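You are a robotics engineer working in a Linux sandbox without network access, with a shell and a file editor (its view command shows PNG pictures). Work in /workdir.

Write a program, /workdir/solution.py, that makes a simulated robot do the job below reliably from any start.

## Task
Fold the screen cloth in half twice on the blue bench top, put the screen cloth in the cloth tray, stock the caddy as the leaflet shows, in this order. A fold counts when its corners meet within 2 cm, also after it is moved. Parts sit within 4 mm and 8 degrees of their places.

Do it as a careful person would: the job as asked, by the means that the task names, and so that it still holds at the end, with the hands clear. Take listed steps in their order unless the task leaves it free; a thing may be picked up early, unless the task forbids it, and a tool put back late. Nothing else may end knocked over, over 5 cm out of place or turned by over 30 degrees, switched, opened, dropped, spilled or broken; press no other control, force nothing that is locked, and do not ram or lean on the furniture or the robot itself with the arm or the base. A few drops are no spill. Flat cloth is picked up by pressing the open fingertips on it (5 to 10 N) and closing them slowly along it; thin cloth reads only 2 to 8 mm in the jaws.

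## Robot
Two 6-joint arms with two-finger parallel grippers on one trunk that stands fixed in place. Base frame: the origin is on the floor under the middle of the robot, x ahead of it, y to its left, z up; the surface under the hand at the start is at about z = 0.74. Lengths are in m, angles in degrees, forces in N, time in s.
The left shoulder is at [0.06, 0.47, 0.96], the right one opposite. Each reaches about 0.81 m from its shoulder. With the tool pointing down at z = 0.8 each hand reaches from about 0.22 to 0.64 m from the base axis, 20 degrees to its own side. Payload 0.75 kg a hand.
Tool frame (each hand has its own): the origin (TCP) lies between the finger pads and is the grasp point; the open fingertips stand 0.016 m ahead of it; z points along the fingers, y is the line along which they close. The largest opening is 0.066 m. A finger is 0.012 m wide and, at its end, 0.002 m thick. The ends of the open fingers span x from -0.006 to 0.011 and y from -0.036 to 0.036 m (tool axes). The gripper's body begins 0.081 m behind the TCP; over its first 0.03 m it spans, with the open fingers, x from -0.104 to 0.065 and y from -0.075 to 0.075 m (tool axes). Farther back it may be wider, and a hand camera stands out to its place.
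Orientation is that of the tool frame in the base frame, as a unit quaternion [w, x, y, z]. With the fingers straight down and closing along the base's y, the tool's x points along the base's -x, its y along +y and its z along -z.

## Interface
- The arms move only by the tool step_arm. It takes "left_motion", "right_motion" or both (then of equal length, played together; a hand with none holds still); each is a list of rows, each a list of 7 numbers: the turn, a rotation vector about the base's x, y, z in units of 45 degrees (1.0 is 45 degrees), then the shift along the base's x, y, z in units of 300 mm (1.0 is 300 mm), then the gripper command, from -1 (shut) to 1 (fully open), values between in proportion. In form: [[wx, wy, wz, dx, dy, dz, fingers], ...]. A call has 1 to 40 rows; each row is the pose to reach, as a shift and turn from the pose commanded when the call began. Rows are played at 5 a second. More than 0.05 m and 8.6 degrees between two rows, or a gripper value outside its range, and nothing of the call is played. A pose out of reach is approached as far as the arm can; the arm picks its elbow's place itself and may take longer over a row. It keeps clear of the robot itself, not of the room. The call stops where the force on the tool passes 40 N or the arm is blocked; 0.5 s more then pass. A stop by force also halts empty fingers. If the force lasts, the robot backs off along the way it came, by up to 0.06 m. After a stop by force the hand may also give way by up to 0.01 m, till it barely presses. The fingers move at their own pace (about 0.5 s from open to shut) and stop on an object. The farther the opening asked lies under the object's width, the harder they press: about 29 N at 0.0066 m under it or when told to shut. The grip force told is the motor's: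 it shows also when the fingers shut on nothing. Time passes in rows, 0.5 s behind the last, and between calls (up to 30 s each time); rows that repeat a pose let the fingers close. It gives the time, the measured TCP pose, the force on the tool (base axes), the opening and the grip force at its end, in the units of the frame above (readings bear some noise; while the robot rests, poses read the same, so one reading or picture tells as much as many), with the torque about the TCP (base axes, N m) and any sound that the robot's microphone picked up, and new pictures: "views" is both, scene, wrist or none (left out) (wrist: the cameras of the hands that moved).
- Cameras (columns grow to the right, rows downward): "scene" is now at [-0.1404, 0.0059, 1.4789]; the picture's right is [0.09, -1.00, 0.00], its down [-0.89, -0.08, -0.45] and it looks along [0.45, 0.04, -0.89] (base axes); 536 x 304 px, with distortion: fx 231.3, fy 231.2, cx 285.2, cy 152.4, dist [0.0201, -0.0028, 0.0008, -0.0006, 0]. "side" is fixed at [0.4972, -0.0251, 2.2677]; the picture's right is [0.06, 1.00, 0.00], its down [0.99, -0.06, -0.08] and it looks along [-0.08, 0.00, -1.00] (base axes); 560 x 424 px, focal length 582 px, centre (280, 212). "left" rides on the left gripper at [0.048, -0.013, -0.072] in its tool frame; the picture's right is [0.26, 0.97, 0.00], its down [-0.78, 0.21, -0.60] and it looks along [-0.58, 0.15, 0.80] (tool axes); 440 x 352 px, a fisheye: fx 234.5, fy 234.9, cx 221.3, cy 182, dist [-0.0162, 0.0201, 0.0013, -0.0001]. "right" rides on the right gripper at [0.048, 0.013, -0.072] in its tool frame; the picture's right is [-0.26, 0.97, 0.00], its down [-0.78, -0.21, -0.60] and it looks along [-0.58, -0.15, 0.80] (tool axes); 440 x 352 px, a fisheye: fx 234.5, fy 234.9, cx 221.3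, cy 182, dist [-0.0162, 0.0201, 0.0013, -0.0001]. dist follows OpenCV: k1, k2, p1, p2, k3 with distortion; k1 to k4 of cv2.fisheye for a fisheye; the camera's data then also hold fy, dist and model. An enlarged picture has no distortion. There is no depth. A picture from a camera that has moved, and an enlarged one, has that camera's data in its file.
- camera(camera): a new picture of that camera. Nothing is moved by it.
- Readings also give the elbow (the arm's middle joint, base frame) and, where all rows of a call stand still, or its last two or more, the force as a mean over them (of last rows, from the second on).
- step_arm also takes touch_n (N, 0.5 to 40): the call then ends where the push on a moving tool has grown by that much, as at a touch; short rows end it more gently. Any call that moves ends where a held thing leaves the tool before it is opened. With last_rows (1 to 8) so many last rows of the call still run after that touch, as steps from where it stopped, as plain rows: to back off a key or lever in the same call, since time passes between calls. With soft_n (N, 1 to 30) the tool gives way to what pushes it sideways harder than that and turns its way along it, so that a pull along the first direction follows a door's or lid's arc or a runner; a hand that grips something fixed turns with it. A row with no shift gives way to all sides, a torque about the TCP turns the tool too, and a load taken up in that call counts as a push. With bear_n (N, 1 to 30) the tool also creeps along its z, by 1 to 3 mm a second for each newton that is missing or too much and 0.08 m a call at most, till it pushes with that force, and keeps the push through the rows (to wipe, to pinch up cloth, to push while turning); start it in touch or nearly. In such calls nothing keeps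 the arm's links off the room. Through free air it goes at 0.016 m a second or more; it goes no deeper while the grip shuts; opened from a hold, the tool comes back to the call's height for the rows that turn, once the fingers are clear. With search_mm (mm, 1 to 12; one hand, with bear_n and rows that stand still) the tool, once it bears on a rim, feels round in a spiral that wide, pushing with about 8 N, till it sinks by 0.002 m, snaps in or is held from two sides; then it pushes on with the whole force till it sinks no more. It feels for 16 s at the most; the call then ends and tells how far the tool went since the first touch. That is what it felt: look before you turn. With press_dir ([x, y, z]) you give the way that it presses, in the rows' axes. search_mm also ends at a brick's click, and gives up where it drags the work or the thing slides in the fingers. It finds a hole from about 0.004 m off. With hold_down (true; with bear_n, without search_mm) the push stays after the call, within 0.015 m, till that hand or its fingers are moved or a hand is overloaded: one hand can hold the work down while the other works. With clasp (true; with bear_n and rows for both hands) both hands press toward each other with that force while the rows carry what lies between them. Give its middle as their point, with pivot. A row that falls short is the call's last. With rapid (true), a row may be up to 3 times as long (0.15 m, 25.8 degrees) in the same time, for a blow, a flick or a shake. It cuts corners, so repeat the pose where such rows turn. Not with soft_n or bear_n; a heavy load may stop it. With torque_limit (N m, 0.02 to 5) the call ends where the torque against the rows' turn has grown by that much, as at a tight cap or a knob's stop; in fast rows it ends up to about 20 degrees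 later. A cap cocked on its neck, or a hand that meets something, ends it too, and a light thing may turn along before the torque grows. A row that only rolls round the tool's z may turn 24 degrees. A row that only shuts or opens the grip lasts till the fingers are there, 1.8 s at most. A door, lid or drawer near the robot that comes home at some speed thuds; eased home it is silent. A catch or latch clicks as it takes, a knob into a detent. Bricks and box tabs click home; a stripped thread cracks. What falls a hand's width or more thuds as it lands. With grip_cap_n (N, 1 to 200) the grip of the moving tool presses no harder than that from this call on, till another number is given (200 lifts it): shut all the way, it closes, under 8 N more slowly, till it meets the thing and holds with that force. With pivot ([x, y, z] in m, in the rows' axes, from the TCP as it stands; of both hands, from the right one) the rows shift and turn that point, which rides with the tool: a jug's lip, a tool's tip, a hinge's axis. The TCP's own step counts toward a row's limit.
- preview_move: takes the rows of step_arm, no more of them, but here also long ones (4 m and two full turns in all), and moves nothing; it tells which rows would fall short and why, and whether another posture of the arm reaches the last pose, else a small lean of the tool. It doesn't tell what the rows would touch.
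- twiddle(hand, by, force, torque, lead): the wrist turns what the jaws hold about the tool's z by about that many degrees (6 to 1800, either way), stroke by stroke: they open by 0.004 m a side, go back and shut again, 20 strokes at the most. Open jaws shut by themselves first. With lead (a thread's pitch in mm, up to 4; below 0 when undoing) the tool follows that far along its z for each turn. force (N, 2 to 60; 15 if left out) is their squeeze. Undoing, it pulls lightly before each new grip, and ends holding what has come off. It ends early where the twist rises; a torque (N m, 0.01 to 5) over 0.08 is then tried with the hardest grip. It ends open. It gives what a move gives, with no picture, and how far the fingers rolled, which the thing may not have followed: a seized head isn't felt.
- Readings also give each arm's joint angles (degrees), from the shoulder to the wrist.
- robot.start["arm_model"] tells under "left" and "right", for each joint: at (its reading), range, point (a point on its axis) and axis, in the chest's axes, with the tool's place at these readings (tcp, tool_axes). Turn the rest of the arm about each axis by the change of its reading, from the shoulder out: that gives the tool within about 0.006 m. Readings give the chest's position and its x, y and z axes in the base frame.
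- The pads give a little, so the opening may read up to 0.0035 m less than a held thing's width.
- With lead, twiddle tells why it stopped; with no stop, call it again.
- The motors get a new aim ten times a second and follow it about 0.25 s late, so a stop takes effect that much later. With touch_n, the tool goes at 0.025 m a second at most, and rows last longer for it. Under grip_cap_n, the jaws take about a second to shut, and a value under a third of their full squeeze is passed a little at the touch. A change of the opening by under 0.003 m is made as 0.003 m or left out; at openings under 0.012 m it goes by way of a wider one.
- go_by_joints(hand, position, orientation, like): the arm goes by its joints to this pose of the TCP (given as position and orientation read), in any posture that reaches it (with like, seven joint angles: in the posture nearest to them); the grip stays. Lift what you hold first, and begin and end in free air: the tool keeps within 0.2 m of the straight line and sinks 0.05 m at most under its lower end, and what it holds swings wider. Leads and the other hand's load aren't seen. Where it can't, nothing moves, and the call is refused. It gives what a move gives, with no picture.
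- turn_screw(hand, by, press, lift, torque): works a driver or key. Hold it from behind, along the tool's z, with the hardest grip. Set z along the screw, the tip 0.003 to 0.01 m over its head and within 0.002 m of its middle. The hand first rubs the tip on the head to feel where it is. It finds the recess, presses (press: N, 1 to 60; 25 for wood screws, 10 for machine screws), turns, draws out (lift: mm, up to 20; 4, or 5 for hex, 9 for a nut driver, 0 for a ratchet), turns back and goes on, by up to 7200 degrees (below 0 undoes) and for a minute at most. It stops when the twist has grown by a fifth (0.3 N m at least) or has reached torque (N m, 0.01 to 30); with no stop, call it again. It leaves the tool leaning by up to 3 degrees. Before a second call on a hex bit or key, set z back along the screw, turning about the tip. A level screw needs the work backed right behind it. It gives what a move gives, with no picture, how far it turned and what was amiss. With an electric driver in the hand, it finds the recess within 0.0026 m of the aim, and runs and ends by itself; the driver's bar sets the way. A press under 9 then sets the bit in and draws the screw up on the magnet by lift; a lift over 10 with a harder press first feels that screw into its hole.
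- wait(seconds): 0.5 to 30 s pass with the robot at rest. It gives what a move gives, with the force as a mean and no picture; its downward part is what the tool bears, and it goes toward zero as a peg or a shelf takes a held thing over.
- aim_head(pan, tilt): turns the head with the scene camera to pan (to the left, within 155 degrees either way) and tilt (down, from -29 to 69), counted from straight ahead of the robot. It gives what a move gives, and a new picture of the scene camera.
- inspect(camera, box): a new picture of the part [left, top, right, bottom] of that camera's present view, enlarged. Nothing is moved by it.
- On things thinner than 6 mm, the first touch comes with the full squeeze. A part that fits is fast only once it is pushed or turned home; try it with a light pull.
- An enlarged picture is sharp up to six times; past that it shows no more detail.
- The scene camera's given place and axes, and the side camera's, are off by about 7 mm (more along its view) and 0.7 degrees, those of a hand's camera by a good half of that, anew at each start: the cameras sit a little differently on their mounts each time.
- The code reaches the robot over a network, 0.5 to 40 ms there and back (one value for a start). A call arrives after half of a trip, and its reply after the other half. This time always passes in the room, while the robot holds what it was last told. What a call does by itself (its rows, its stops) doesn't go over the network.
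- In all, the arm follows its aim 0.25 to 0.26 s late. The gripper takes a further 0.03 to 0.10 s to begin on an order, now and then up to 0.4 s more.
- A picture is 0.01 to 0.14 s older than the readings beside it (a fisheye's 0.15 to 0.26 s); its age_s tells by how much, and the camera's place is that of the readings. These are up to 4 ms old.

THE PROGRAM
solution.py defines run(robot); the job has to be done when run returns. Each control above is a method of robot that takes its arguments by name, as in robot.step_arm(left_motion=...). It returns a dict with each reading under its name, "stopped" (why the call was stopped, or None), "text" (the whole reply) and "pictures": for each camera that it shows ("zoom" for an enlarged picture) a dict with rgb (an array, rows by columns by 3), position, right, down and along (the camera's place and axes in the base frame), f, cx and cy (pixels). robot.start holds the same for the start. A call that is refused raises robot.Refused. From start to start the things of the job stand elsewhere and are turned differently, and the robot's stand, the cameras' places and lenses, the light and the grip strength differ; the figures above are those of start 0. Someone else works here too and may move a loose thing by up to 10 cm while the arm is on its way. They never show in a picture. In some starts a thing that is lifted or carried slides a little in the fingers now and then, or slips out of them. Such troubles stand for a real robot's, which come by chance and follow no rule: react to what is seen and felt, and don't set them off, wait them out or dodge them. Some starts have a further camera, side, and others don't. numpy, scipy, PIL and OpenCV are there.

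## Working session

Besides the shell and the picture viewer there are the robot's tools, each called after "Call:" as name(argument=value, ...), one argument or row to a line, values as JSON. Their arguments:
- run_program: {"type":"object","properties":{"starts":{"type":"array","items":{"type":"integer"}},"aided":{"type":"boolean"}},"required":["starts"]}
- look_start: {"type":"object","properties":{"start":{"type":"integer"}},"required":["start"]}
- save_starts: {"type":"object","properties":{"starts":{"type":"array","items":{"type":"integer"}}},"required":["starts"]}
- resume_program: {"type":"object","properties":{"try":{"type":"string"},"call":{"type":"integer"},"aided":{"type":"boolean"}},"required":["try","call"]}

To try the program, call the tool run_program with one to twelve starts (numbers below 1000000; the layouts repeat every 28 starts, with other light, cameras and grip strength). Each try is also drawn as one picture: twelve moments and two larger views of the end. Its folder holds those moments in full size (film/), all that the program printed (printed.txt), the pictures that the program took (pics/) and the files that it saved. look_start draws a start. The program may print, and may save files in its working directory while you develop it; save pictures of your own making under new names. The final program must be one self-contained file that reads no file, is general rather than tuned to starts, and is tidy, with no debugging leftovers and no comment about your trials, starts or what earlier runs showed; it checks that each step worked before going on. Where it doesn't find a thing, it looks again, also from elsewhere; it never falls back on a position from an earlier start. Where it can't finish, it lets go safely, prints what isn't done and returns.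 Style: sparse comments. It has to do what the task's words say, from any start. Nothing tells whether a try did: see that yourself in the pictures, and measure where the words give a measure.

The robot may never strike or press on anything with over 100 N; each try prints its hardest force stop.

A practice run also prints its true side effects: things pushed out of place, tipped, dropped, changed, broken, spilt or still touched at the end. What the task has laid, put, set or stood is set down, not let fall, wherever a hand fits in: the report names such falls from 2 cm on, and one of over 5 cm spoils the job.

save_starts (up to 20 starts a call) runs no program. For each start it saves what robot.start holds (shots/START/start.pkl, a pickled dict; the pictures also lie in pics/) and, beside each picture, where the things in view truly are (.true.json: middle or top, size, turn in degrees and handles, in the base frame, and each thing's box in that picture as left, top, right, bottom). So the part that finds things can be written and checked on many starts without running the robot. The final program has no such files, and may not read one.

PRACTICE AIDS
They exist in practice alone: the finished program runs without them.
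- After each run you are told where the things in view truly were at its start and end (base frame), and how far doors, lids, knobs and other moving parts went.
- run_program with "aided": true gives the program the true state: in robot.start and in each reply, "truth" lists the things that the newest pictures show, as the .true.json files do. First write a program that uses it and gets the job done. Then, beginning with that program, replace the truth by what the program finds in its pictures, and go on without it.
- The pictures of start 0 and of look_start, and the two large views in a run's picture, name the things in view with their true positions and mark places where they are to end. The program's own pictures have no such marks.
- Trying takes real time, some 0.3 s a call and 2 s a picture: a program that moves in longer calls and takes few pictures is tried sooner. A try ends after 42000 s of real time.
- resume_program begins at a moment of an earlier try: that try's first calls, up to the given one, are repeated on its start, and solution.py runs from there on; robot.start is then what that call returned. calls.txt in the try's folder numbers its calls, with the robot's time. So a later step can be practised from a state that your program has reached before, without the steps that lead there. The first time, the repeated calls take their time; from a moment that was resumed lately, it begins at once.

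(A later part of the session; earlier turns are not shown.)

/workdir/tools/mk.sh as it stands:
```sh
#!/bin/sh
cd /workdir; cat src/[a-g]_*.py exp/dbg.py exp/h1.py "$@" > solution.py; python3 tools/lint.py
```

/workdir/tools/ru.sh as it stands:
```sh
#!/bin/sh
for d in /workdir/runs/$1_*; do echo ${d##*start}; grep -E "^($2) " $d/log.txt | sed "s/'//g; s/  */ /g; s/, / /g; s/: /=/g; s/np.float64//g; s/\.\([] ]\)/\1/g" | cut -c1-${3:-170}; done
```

```bash
cd /workdir; wc -l src/*.py exp/h1.py exp/dbg.py; cat mk.sh ru.sh; cat src/f_cloth.py
```

```text
  170 src/a_base.py
  280 src/b_rig.py
   53 src/c_room.py
  120 src/c_see.py
  250 src/c_things.py
  172 src/d_bench.py
  217 src/e_parts.py
  430 src/f_cloth.py
   51 src/g_run.py
   67 exp/h1.py
   23 exp/dbg.py
 1833 total


HALF = CLOTH_SIDE / 2
EASY_REACH = 0.582
SPAN = CLOTH_SIDE - 0.036
LAYING = np.array([[0.112, 0.175], [0.106, 0.150], [0.08, 0.125], [-0.005, 0.068], [-0.045, 0.036], [-0.06, 0.03]])
TRAY_FLOOR = 0.004
U, V = np.eye(2)


def tip_of(pose):
    return pose[:3] + axes(pose) @ [PAD_X, 0, TIP]


def incline(pose):
    return np.degrees(np.arccos(-axes(pose)[2, 2]))


def fingers_at(arm, xy, z, heading, tilt=0.0, lean=0.0, level=0.0):
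    """The pose with the fingertips at a point, z over the bench; lean tips the wrist leftward.

    For more reach it is tilted by up to level degrees more, then inclined toward the shoulder.
    """
    inward = -toward(arm.outward(xy))
    way = -np.sign(inward @ toward(heading))
    for more in np.arange(0, 60, 1.5):
        R = axes([0, 0, 0, heading, tilt + way * min(more, level), 0])
        R = turn(at(left_of(inward) * np.radians(max(0, more - level)), 0)) @ turn(at(toward(heading) * -np.radians(lean), 0)) @ R
        tcp = at(xy, BENCH + z + 0.005 * abs(R[2, 0])) - R @ [PAD_X, 0, TIP]
        if norm(tcp - R[:, 2] * arm.hand_length - arm.shoulder) < EASY_REACH:
            break
    return pose_of(tcp, R)


def hanging(rig, frame, t, z, span=SPAN):
    """Both hands at the ends of the cloth's middle line, which runs along u."""
    return {hand: fingers_at(rig.arms[hand], frame.xy(side * span / 2, t), z, frame.angle + 90 + 90 * side,
                             level=45 if z < 0.04 and frame.angle > 45 else 18 * (side > 0)) for hand, side in zip(HANDS, (1, -1))}


def closed_corner(rig, frame, s, t, z):
    return fingers_at(rig.arms["right"], frame.xy(s, t), z, frame.angle, lean=-26)


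def open_corner(rig, frame, s, t, z, lean=0.0):
    return fingers_at(rig.arms["left"], frame.xy(s, t), z, frame.angle - 90, 22, lean, 18)


def across(rig, frame, s, t, z, lean=0.0):
    return fingers_at(rig.arms["left"], frame.xy(s, t), z, frame.angle + 90, 0, -lean, 35)


def overhead(rig, frame, s, t, z):
    """The left hand over a point, with its camera on one of the packet's open sides."""
    arm, xy = rig.arms["left"], frame.xy(s, t)
    return fingers_at(arm, xy, z, min(frame.angle - np.array([90, 180]), key=lambda heading: abs(wrap(heading - arm.outward(xy)))))


def together(rig, stations, gaps=None, **options):
    return rig.move({hand: [station[hand] for station in stations] for hand in stations[0]}, gaps, **options)


def drawn_back(frame):
    """How far the strip is drawn toward the robot before it is turned over."""
    return np.clip(frame.xy(-0.132, -0.06)[0] - 0.245, 0, 0.09)


def strip_work(rig, frame):
    """The hands' poses in making a strip and folding it: hand, opening, the incline that does no harm, poses."""
    lays, back = [hanging(rig, frame, t, z) for t, z in LAYING[[1, -1]]], drawn_back(frame)
    return (("left", 0.04, 30, [lay["left"] for lay in lays]), ("right", 0.01, 36, [lay["right"] for lay in lays]),
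            ("right", 0.02, 36, [closed_corner(rig, frame, s, -0.06, z) for s, z in ((-0.132, 0.014), (0.05 - back, 0.06), (0.11 - back, 0.02))]),
            ("left", 0.044, 26, [open_corner(rig, frame, s, 0.045, 0) for s in (-0.133, 0.12 - back)]),
            ("left", 0.04, 10, [across(rig, frame, s - back, t, 0) for s, t in ((0.15, 0.06), (0.02, 0.01))]))


def strip_points(frame, open_edge=0.075):
    return at(frame.xy(*block([-HALF, -0.08, 0], [HALF, open_edge, 0], 0.02)[:, :2].T), CLOTH_Z)


def strip_merit(rig, frame, solids, edge):
    """The least clearance of cloth and hands, less a toll for long reaches."""
    outline = strip_points(frame)
    room = [clearance(outline, solids) + 0.012, outline[:, 0].min() - edge + 0.015]
    if min(room) < 0.005:
        return min(room) - 1
    toll, work = 0.3 * max(0, -clearance(strip_points(frame, LAYING[1, 0]), solids)), strip_work(rig, frame)
    for hand, gap, harmless, poses in work:
        room.append(clearance(swept(hand, poses, gap), solids))
        toll += max(0, max(map(incline, poses)) - harmless) ** 2 * 3e-5 + max(0, max(map(rig.arms[hand].stretch, poses)) - EASY_REACH)
    return min(*room, 0.02) - toll - 4e-5 * work[0][3][-1][5] ** 2


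def plan_strip(rig, near, solids, edge):
    def merit(place):
        return strip_merit(rig, Frame(place[:2], place[2]), solids, edge)
    places = block([0.4, near[1] - 0.06, 0], [0.49, near[1] + 0.09, 0], 0.03)
    found = [max((place + [0, 0, angle] for place in places), key=merit) for angle in (0, 15)]
    for step in (0.015, 0.008, 0.004):
        changes = block([-1] * 3, [1] * 3, 1) * [step, step, 400 * step]
        found = [max(place + changes, key=merit) for place in found]
    best = max(found, key=merit)
    return Frame(best[:2], best[2]), merit(best)


def middle_line(corners):
    """The line to fold along, u pointing to the left, and its length."""
    left, right = corners[:2].mean(0), corners[2:].mean(0)
    return Frame((left + right) / 2 - 0.003 * left_of(unit(left - right)), bearing(left - right)), norm(left - right)


def slide_caddy(rig, bench, needed):
    """Takes the caddy by the web between two holes and draws it off the needed points."""
    def room(shift):
        caddy = caddy_at(bench.caddy + [*shift, 0])
        return min([clearance(needed, [caddy])] + [caddy.distance(foot) - part.radius + 0.01 for part, foot in bench.parts.items()])
    arm, shift = rig.arms["right"], max(0.025 * toward(np.arange(0, 360, 15)), key=room)
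    web = min(bench.caddy[:2] + spun([[-0.088, -0.002], [0.087, -0.002]], bench.caddy[2]), key=lambda xy: norm(needed[:, :2] - xy).min())
    heading = min(bench.caddy[2] + np.array([0, 180]), key=lambda heading: abs(wrap(heading - arm.outward(web))))
    start, end = (fingers_at(arm, xy, CADDY_TOP - BENCH - 0.011, heading) for xy in (web, web + shift))
    travel(rig, start, TRAVEL, {"right": 0.06})
    if rig.move({"right": [raised(start, 0.025), start]}, pace=0.01):
        rig.grip({"right": 0.0}, rows=3, rest=2, grip_cap_n=GRIP)
        note("web", rig.gap("right") * 1000, shift * 1000)
        rig.move({"right": [raised(start, 0.006), raised(end, 0.006), raised(end, -0.001)]}, pace=0.004)
    release(rig, 0.055)
    bench.survey()


def make_room(rig, bench, corners):
    """Plans where the strip will lie; None if things stood in the way and had to be set aside."""
    line, length = middle_line(corners)
    pinch = swept("right", [hanging(rig, line, 0, z, length - 0.036)["right"] for z in (0, 0.03, 0.06)], 0.04)
    spread = at(line.xy(*block([-HALF, -HALF, 0], [HALF, HALF, 0], 0.005)[:, :2].T), CLOTH_Z)
    if clearance(np.vstack([pinch, spread]), [caddy_at(bench.caddy)]) < 0.003:
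        return slide_caddy(rig, bench, np.vstack([pinch, spread]))
    blocking = [part for part, foot in bench.parts.items() if clearance(pinch, part.solids(foot)) < 0.009]
    backdrop = [Backdrop(rig.whole)]
    frame, merit = plan_strip(rig, line.origin, bench.solids(blocking) + backdrop, bench.edge)
    if merit < 0.004:
        frame, merit = plan_strip(rig, line.origin, bench.solids(PARTS) + backdrop, bench.edge)
    needed = np.vstack([pinch, strip_points(frame)] + [swept(hand, poses, gap) for hand, gap, _, poses in strip_work(rig, frame)])
    blocking = [part for part, foot in bench.parts.items() if clearance(needed, part.solids(foot)) < 0.004 or part in blocking]
    note("plan", frame.origin * 1000, frame.angle, merit * 1000, [part.name for part in blocking])
    for part in blocking:
        Errand(bench, part).persist(Errand.set_aside, np.vstack([needed, spread]))
    return None if blocking else frame


def rim_in(view, frame, ground=blue):
    points, normals = rim_on_bench(view, *cloth_rim(view, ground))
    return frame.local(points), spun(normals, -frame.angle)


def edge_near(rim, place, out, width=0.025):
    """How far the rim that faces the way out lies beyond a place; None if it is not seen."""
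    points, normals = rim
    beyond, aside = (points - place) @ out, cross2(points - place, np.array(out))
    good = (normals @ out > 0.75) & (np.abs(aside) < width) & (np.abs(beyond) < 0.05)
    return np.median(beyond[good]) if good.sum() > 5 else None


def corner_near(rim, place, along):
    """The open corner near a place, at the end of the cloth that faces the way along; None if it is not seen."""
    corner = np.array(place, float)
    for _ in range(2):
        end, side = edge_near(rim, corner - 0.022 * V, along, 0.018), edge_near(rim, corner - 0.025 * along, V, 0.02)
        corner += (end or 0) * along + (side or 0) * V
    return None if end is None or side is None else corner


def touch_down(rig, poses, gap, force):
    go(rig, {hand: [raised(pose, 0.028), raised(pose, 0.008)] for hand, pose in poses.items()}, dict.fromkeys(poses, gap), pace=0.008)
    return rig.press(poses, force)


def pinch_line(rig, line, length, gap=0.04, force=8, slack=0.01):
    """Pinches the cloth near both ends of a line and lifts it a little; gives the span to carry it by."""
    poses, empty = hanging(rig, line, 0, 0.001, length - 0.036), HANDS
    for _ in range(4):
        touch_down(rig, {hand: poses[hand] for hand in empty}, gap, force)
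        for hand in empty:
            for rows in (6, 1, 1):
                rig.press({hand: poses[hand]}, force if rows > 1 else force - 3)
                if rig.grip({hand: 0.0}, rows=rows, rest=2, grip_cap_n=20):
                    break
        note("pinch", [rig.gap(hand) for hand in HANDS], *[(rig.pose(hand) - poses[hand]) * [1000, 1000, 1000, 1, 1, 1] for hand in HANDS])
        if min(map(rig.gap, HANDS)) > 0.001:
            span = norm(tip_of(rig.pose("left")) - tip_of(rig.pose("right"))) - slack
            together(rig, [hanging(rig, line, 0, z, span + less) for z, less in ((0.005, 0.4 * slack), (0.012, 0), (0.025, 0))], pace=0.008)
            if min(map(rig.gap, HANDS)) > 0.001:
                return span
            together(rig, [hanging(rig, line, 0, 0.005, span + slack)], pace=0.008)
        empty = [hand for hand in HANDS if rig.gap(hand) <= 0.001]
        go(rig, {hand: raised(poses[hand], 0.02) for hand in empty}, dict.fromkeys(empty, gap), pace=0.008, grip_cap_n=200)
    raise Failed("the cloth could not be pinched")


def take_cloth(rig, bench):
    """Gets hold of the spread cloth by its middle line; gives that line, the span and the place for the strip."""
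    for _ in range(5):
        scene = see_cloth(rig)
        frame = make_room(rig, bench, corners_in(rig, scene))
        if frame is None:
            park(rig, "right")
            continue
        line, length = middle_line(corners_in(rig, scene))
        together(rig, [hanging(rig, line, 0, 0.16, CLOTH_SIDE)], dict.fromkeys(HANDS, 0.04), rest=2)
        if not has_moved(rig, scene, rig.zoom(around(line.origin, 0.25))):
            for hand in HANDS:
                match_rim(rig, rig.wrist(hand), scene)
            line, length = middle_line(corners_in(rig, scene))
            together(rig, [hanging(rig, line, 0, z, length - 0.036) for z in (0.12, 0.035)], pace=0.02)
            if not has_moved(rig, scene, rig.zoom(around(line.origin, 0.25))):
                return line, pinch_line(rig, line, length), frame
        park(rig, *HANDS)
        bench.see_tray()
        bench.survey()
        park(rig, "right")
    raise Failed("the cloth does not stay in its place")


def lay_strip(rig, line, span, frame):
    """Lets the cloth hang in half, turns it and lays it down; the right hand keeps its hold."""
    top, over = LAYING[0, 1], Frame(frame.xy(0, LAYING[0, 0]), frame.angle)
    together(rig, [hanging(rig, line, 0, z, span) for z in (0.045, 0.1, top)], pace=0.015)
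    together(rig, [hanging(rig, between(line, over, k), 0, top, span) for k in np.linspace(0.125, 1, 8)], pace=0.02, rest=6)
    note("hang", over)
    stations = [hanging(rig, frame, t, z, span) for t, z in LAYING[1:]]
    t, z = LAYING[-1]
    stations[-1]["right"] = closed_corner(rig, frame, -span / 2, t, z)
    together(rig, stations, pace=0.012)
    note("laid", [rig.gap(hand) for hand in HANDS])
    rig.grip({"left": 0.03}, rows=2, rest=1, grip_cap_n=200)
    rig.move({"left": raised(rig.pose("left"), 0.04), "right": closed_corner(rig, frame, -span / 2 - 0.004, t - 0.004, 0.013)}, pace=0.008)
    go(rig, {"left": [hanging(rig, frame, 0.12, 0.15, 0.2)["left"], open_corner(rig, frame, -0.07, 0.17, 0.16)]})


def close_by(rig, way, gap, shift, roll=0.0, lead=0.0, force=20):
    """Closes the left hand while it moves along way, so that its rear finger pushes the cloth's edge."""
    steps = []
    for part in np.r_[np.linspace(0.1, 1, 10), 1, 1]:
        tip = at(-left_of(way), 0) * roll * part
        steps.append([*tip, *(at(way * (shift * part + lead * min(1, 3 * part)), 0) + np.cross(np.radians(tip), TIP * UP)), gap * (1 - part)])
    if not rig.push({"left": steps}, grip_cap_n=force):
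        rig.grip({"left": 0.0}, rest=2)


def straddle(rig, frame, posture, edge, t, out, gap, lean, force, outside=0.005):
    """Sets the left hand down with one finger on the cloth and the other just beyond its end, which faces out along u."""
    s = edge + out * (outside - gap / 2)
    for _ in range(3):
        touch_down(rig, {"left": posture(rig, frame, s, t, 0.002, out * lean)}, gap, force)
        rig.grip({"left": gap}, rest=1)
        pose = rig.pose("left")
        finger = max((frame.local(pose[:3] + axes(pose) @ [0.008, side * rig.gap("left") / 2, TIP]) for side in (-1, 1)), key=lambda at_: out * at_[0])
        beyond = edge_near(rim_in(rig.wrist("left"), frame), finger, out * U, 0.02)
        note("land", (finger - [edge, t]) * 1000, beyond and beyond * 1000, (tip_of(pose)[2] - BENCH) * 1000, pose[5])
        if beyond is None or abs(beyond + outside) < 0.0055:
            break
        s += out * (beyond + outside)
        rig.move({"left": raised(pose, 0.025)}, pace=0.012)


def take_open_corner(rig, frame, corner):
    """Pinches both layers at the strip's near end, with the left hand; gives that corner."""
    for gap in (0.044, 0.046, 0.054, 0.05):
        go(rig, {"left": open_corner(rig, frame, corner[0] + 0.015, corner[1] - 0.005, 0.05)}, {"left": gap}, rest=2)
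        seen = corner_near(rim_in(rig.wrist("left"), frame), corner, -U)
        corner = corner if seen is None else seen
        note("near", corner * 1000)
        straddle(rig, frame, open_corner, corner[0], corner[1] - 0.024, -1, gap, 2.5, 6)
        close_by(rig, frame.u, gap, gap / 2 - 0.003)
        s, t = frame.local(tip_of(rig.pose("left")))
        note("closed", rig.gap("left") * 1000)
        rig.move({"left": open_corner(rig, frame, s, t, 0.014)}, pace=0.005)
        note("lifted", rig.gap("left") * 1000)
        if rig.gap("left") > 0.0034:
            return corner
        rig.move({"left": open_corner(rig, frame, s, t, 0.008)}, pace=0.004)
        rig.move({"left": [open_corner(rig, frame, s - 0.03, t, z) for z in (0.008, 0.04)]}, {"left": 0.03}, pace=0.005, grip_cap_n=200)
    raise Failed("the strip's two layers could not be pinched")


def fold_strip(rig, frame):
    """Takes the strip's near end by both corners and lays it on the far end; gives the packet's open corner."""
    rim = rim_in(rig.zoom(around(frame.origin, 0.2)), frame)
    near, far = (corner_near(rim, [way * HALF, 0.07], way * U) for way in (-1, 1))
    note("cloth", frame, "f1", near, far, [edge_near(rim, [s, -0.075], -V, 0.03) for s in (-0.05, 0.11)])
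    if near is None or far is None:
        raise Failed("the folded strip is not to be seen")
    held, back = frame.local(tip_of(rig.pose("right"))), drawn_back(frame)
    near = take_open_corner(rig, frame, near)
    t, ahead = near[1] - 0.024, frame.local(tip_of(rig.pose("left")))[0] - held[0]

    def both(s, z, ahead, aside=0.0):
        return {"left": open_corner(rig, frame, s + ahead, t + aside, z), "right": closed_corner(rig, frame, s, held[1] + 0.004 + aside, z)}
    together(rig, [both(held[0] + 0.005, 0.03, ahead), both(held[0] - back + 0.02, 0.06, ahead + 0.004)], pace=0.01, rest=2)
    note("look", "left")
    note("cloth", frame, "take", rig.gap("left") * 1000, back * 1000)
    far[0] -= max(0, back - 0.012)
    aside = far[1] - near[1]
    together(rig, [both(far[0] - s, z, ahead, aside * share) for s, z, share in ((0.22, 0.08, 0.3), (0.16, 0.088, 0.6), (0.115, 0.072, 0.9))],
             pace=0.012, rest=2)
    seen = corner_near(rim_in(rig.wrist("left"), frame), far, U)
    note("cloth", frame, "far", far, seen)
    far = far if seen is None else seen
    aside = far[1] - near[1] - 0.003
    end = far[0] - 0.0565 + 0.4 * aside
    together(rig, [both(end - s, z, 0.012, aside) for s, z in ((0.045, 0.062), (0.015, 0.034), (0, 0.015))], pace=0.012)
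    rig.move({"left": both(end, 0.012, 0.015, aside)["left"]}, pace=0.004)
    for s, z, more, pace in ((0.008, 0.012, 0.022, 0.004), (0.03, 0.012, 0.02, 0.006), (0.034, 0.055, 0.02, 0.015)):
        together(rig, [both(end + s, z, more, aside)], {"left": 0.03, "right": 0.024}, pace=pace, grip_cap_n=200)
    go(rig, {"right": [closed_corner(rig, frame, end - 0.02, held[1] - 0.03, 0.13), PARK["right"]]})
    return far


def flatten(rig, frame, floor, corner, sweep=0.0):
    """Presses down a corner that curls up, after a low sweep toward it."""
    def finger(back, height):
        return overhead(rig, frame, *(corner - 0.004 - back * np.array([1, 0.4])), floor + height)
    go(rig, {"left": finger(sweep, 0.05)}, {"left": 0.0})
    go(rig, {"left": [finger(sweep, 0.028), finger(0.9 * sweep, 0.014), finger(0, 0.011)]}, pace=0.006)
    rig.press({"left": finger(0, 0.005)}, 4)
    go(rig, {"left": raised(rig.pose("left"), 0.04)}, pace=0.012)
    note("cloth", frame, "tap")


def trailing(packet, goal, share):
    """The packet's frame on its way to the goal, drawn crease first, so that its open end follows without skidding."""
    ahead, aside = goal.local(packet.xy(0.074)) - [0.074, 0]
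    points = np.array([packet.xy(0.074), packet.xy(0.074 - max(0.06, 0.85 * aside)), goal.xy(0.074 + min(ahead, 0.18)), goal.xy(0.074)])
    while len(points) > 2:
        points = points[:-1] + share * np.diff(points, axis=0)
    way = points[0] - points[1]
    return Frame(points[0] - share * way - 0.074 * unit(way), bearing(way))


def lay_in_tray(rig, bench, frame, corner):
    """Takes the packet by its last crease and draws it into the tray; gives its frame there."""
    gap, t = 0.04, corner[1] - 0.065
    go(rig, {"left": across(rig, frame, corner[0] - 0.138, t, 0.06)}, {"left": gap}, rest=2)
    crease = corner[0] - 0.146 - (edge_near(rim_in(rig.wrist("left"), frame), [corner[0] - 0.146, t], -U, 0.02) or 0)
    note("crease", (crease - corner[0]) * 1000)
    straddle(rig, frame, across, crease, t, -1, gap, 5, 5, 0.009)
    note("cloth", frame, "land")
    close_by(rig, frame.u, gap, 0.02, 1, 0.006, 10)
    packet, goal = Frame(frame.xy(*corner - 0.074), frame.angle), Frame(bench.tray.xy(0, 0.022), bench.tray.angle - 90)
    hold = packet.local(tip_of(rig.pose("left")))
    note("cloth", frame, "hold", hold, rig.gap("left") * 1000)
    frames = [trailing(packet, goal, share) for share in np.linspace(0, 1, 21)]
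    gone = np.cumsum(norm(np.diff([f.xy(*hold) for f in frames], axis=0)))
    heights = np.minimum(np.interp(gone, [0, 0.015, 0.04, 0.1, 0.2], [0.008, 0.025, 0.037, 0.046, 0.052]),
                         np.interp(gone[-1] - gone, [0, 0.04, 0.08], [0.021, 0.043, 0.052]))
    poses = [across(rig, f, hold[0] + 0.4 * max(0, z - 0.02), hold[1], z, min(38, 12 + 1200 * way)) for f, way, z in zip(frames[1:], gone, heights)]
    rig.move({"left": poses[:9]}, pace=0.012)
    note("cloth", frames[9], "mid", rig.gap("left") * 1000)
    rig.move({"left": poses[9:]}, pace=0.012)
    note("cloth", goal, "down", rig.gap("left") * 1000)
    rig.grip({"left": 0.02}, rows=2, rest=1, grip_cap_n=200)
    go(rig, {"left": [across(rig, goal, hold[0] - s, hold[1], z, 38) for s, z in ((0.022, 0.028), (0.035, 0.07))]}, {"left": 0.036}, pace=0.008)
    return goal


def layer_corners(view, frame, z, corner, step=0.00025):
    """How far the whole cloth reaches near a corner, and its top layer, which ends at the first sharp line."""
    places = corner + np.stack(np.meshgrid(*[np.arange(-0.05, 0.03, step)] * 2), -1)
    rgb = sample(view.rgb, view.pixel(at(frame.xy(places[..., 0], places[..., 1]), BENCH + z)))
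    light, cloth, sharp = np.log(rgb[..., :2].sum(-1) + 20), grown(grown(yellow(blur(rgb, 2)), -2), 2), 0
    for angle in range(0, 180, 12):
        a, b = np.moveaxis(spun(np.stack(np.meshgrid(*[np.arange(-14, 15)] * 2), -1), angle), -1, 0)
        kernel = a * np.exp(-a * a / 3.5 - b * b / 72)
        sharp = np.maximum(sharp, np.abs(cv2.filter2D(light - blur(light, 5), -1, 2 * kernel / np.abs(kernel).sum())))
    if cloth.mean() < 0.03:
        return None
    top = places[grown(largest(grown(cloth & (sharp < max(0.025, 3 * np.median(sharp[cloth]))), -5)), 5)]
    cloth = places[cloth]
    return cloth[cloth.sum(1) > cloth.sum(1).max() - 0.014].max(0) - 0.001, top[top.sum(1).argmax()] + 0.0025


def see_corners(rig, frame, floor, corner):
    """The packet's open corner and that of its top layer, seen from outside."""
    for _ in range(3):
        s, t = frame.local(frame.xy(*corner + 0.028) + 0.048 * toward(overhead(rig, frame, *corner, 0)[3]))
        go(rig, {"left": overhead(rig, frame, s, t, floor + 0.062)}, {"left": FULL_GAP}, rest=2)
        view = rig.wrist("left")
        pixels = view.pixel(at(frame.xy(*around(corner - 0.01, 0.04)[:, :2].T), BENCH + floor + 0.014)).clip(0, view.size - 1)
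        found = layer_corners(rig.wrist("left", np.r_[pixels.min(0), pixels.max(0)]), frame, floor + 0.014, corner)
        if found is not None and np.abs(found[0] - corner).max() < 0.022:
            return found
        corner = corner - 0.03 if found is None else found[0]
    raise Failed("the folded cloth's corner is not to be seen")


def draw_top(rig, frame, floor, corner, top):
    """Pinches the top layer alone at its corner and lays that on the others."""
    def fingers(s, t, z):
        return {"left": across(rig, frame, s, t - 0.022, floor + z, 2)}
    gap = 0.038
    s, t = top[0] + 0.004 - gap / 2, top[1]
    go(rig, fingers(s, t, 0.05), {"left": gap})
    touch_down(rig, fingers(s, t, 0.004), gap, 3)
    close_by(rig, -frame.u, gap, 0.018)
    rig.move(fingers(frame.local(tip_of(rig.pose("left")))[0], t, 0.022), pace=0.005)
    note("cloth", frame, "pinched", rig.gap("left") * 1000)
    s, t = corner[0] - 0.034, corner[1] + 0.001
    together(rig, [fingers(s, t, 0.02), fingers(s, t, 0.011)], pace=0.005)
    rig.move(fingers(s + 0.012, t, 0.012), {"left": 0.024}, pace=0.003, grip_cap_n=200)
    together(rig, [fingers(s + 0.022, t, 0.013), fingers(s + 0.022, t, 0.05)], pace=0.006)


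def even_up(rig, frame, floor, corner, overhang=None):
    """Lays the top layer's corner flat on the others; gives the open corner, its overhang, and whether the layers meet.

    The third layer may overhang the lower two and hide them; where that is not given, corner tells where they end.
    """
    rim, top = see_corners(rig, frame, floor, corner)
    note("cloth", frame, "first", rim, top - rim)
    for last in (False, False, True):
        flatten(rig, frame, floor, top)
        rim, top = see_corners(rig, frame, floor, rim)
        if overhang is None:
            overhang = np.clip(rim[0] - corner[0], 0, 0.014)
        goal = rim - [0.7 * overhang, 0.003]
        note("cloth", frame, "seen", rim, top - rim, overhang * 1000, norm(top - goal) * 1000)
        if norm(top - goal) < 0.011 or last:
            return rim, overhang, norm(top - goal) < 0.016
        draw_top(rig, frame, floor, goal, top)
        rim, top = see_corners(rig, frame, floor, rim)
        note("cloth", frame, "drawn", rim, top - rim)cat: mk.sh: No such file or directory
cat: ru.sh: No such file or directory
```

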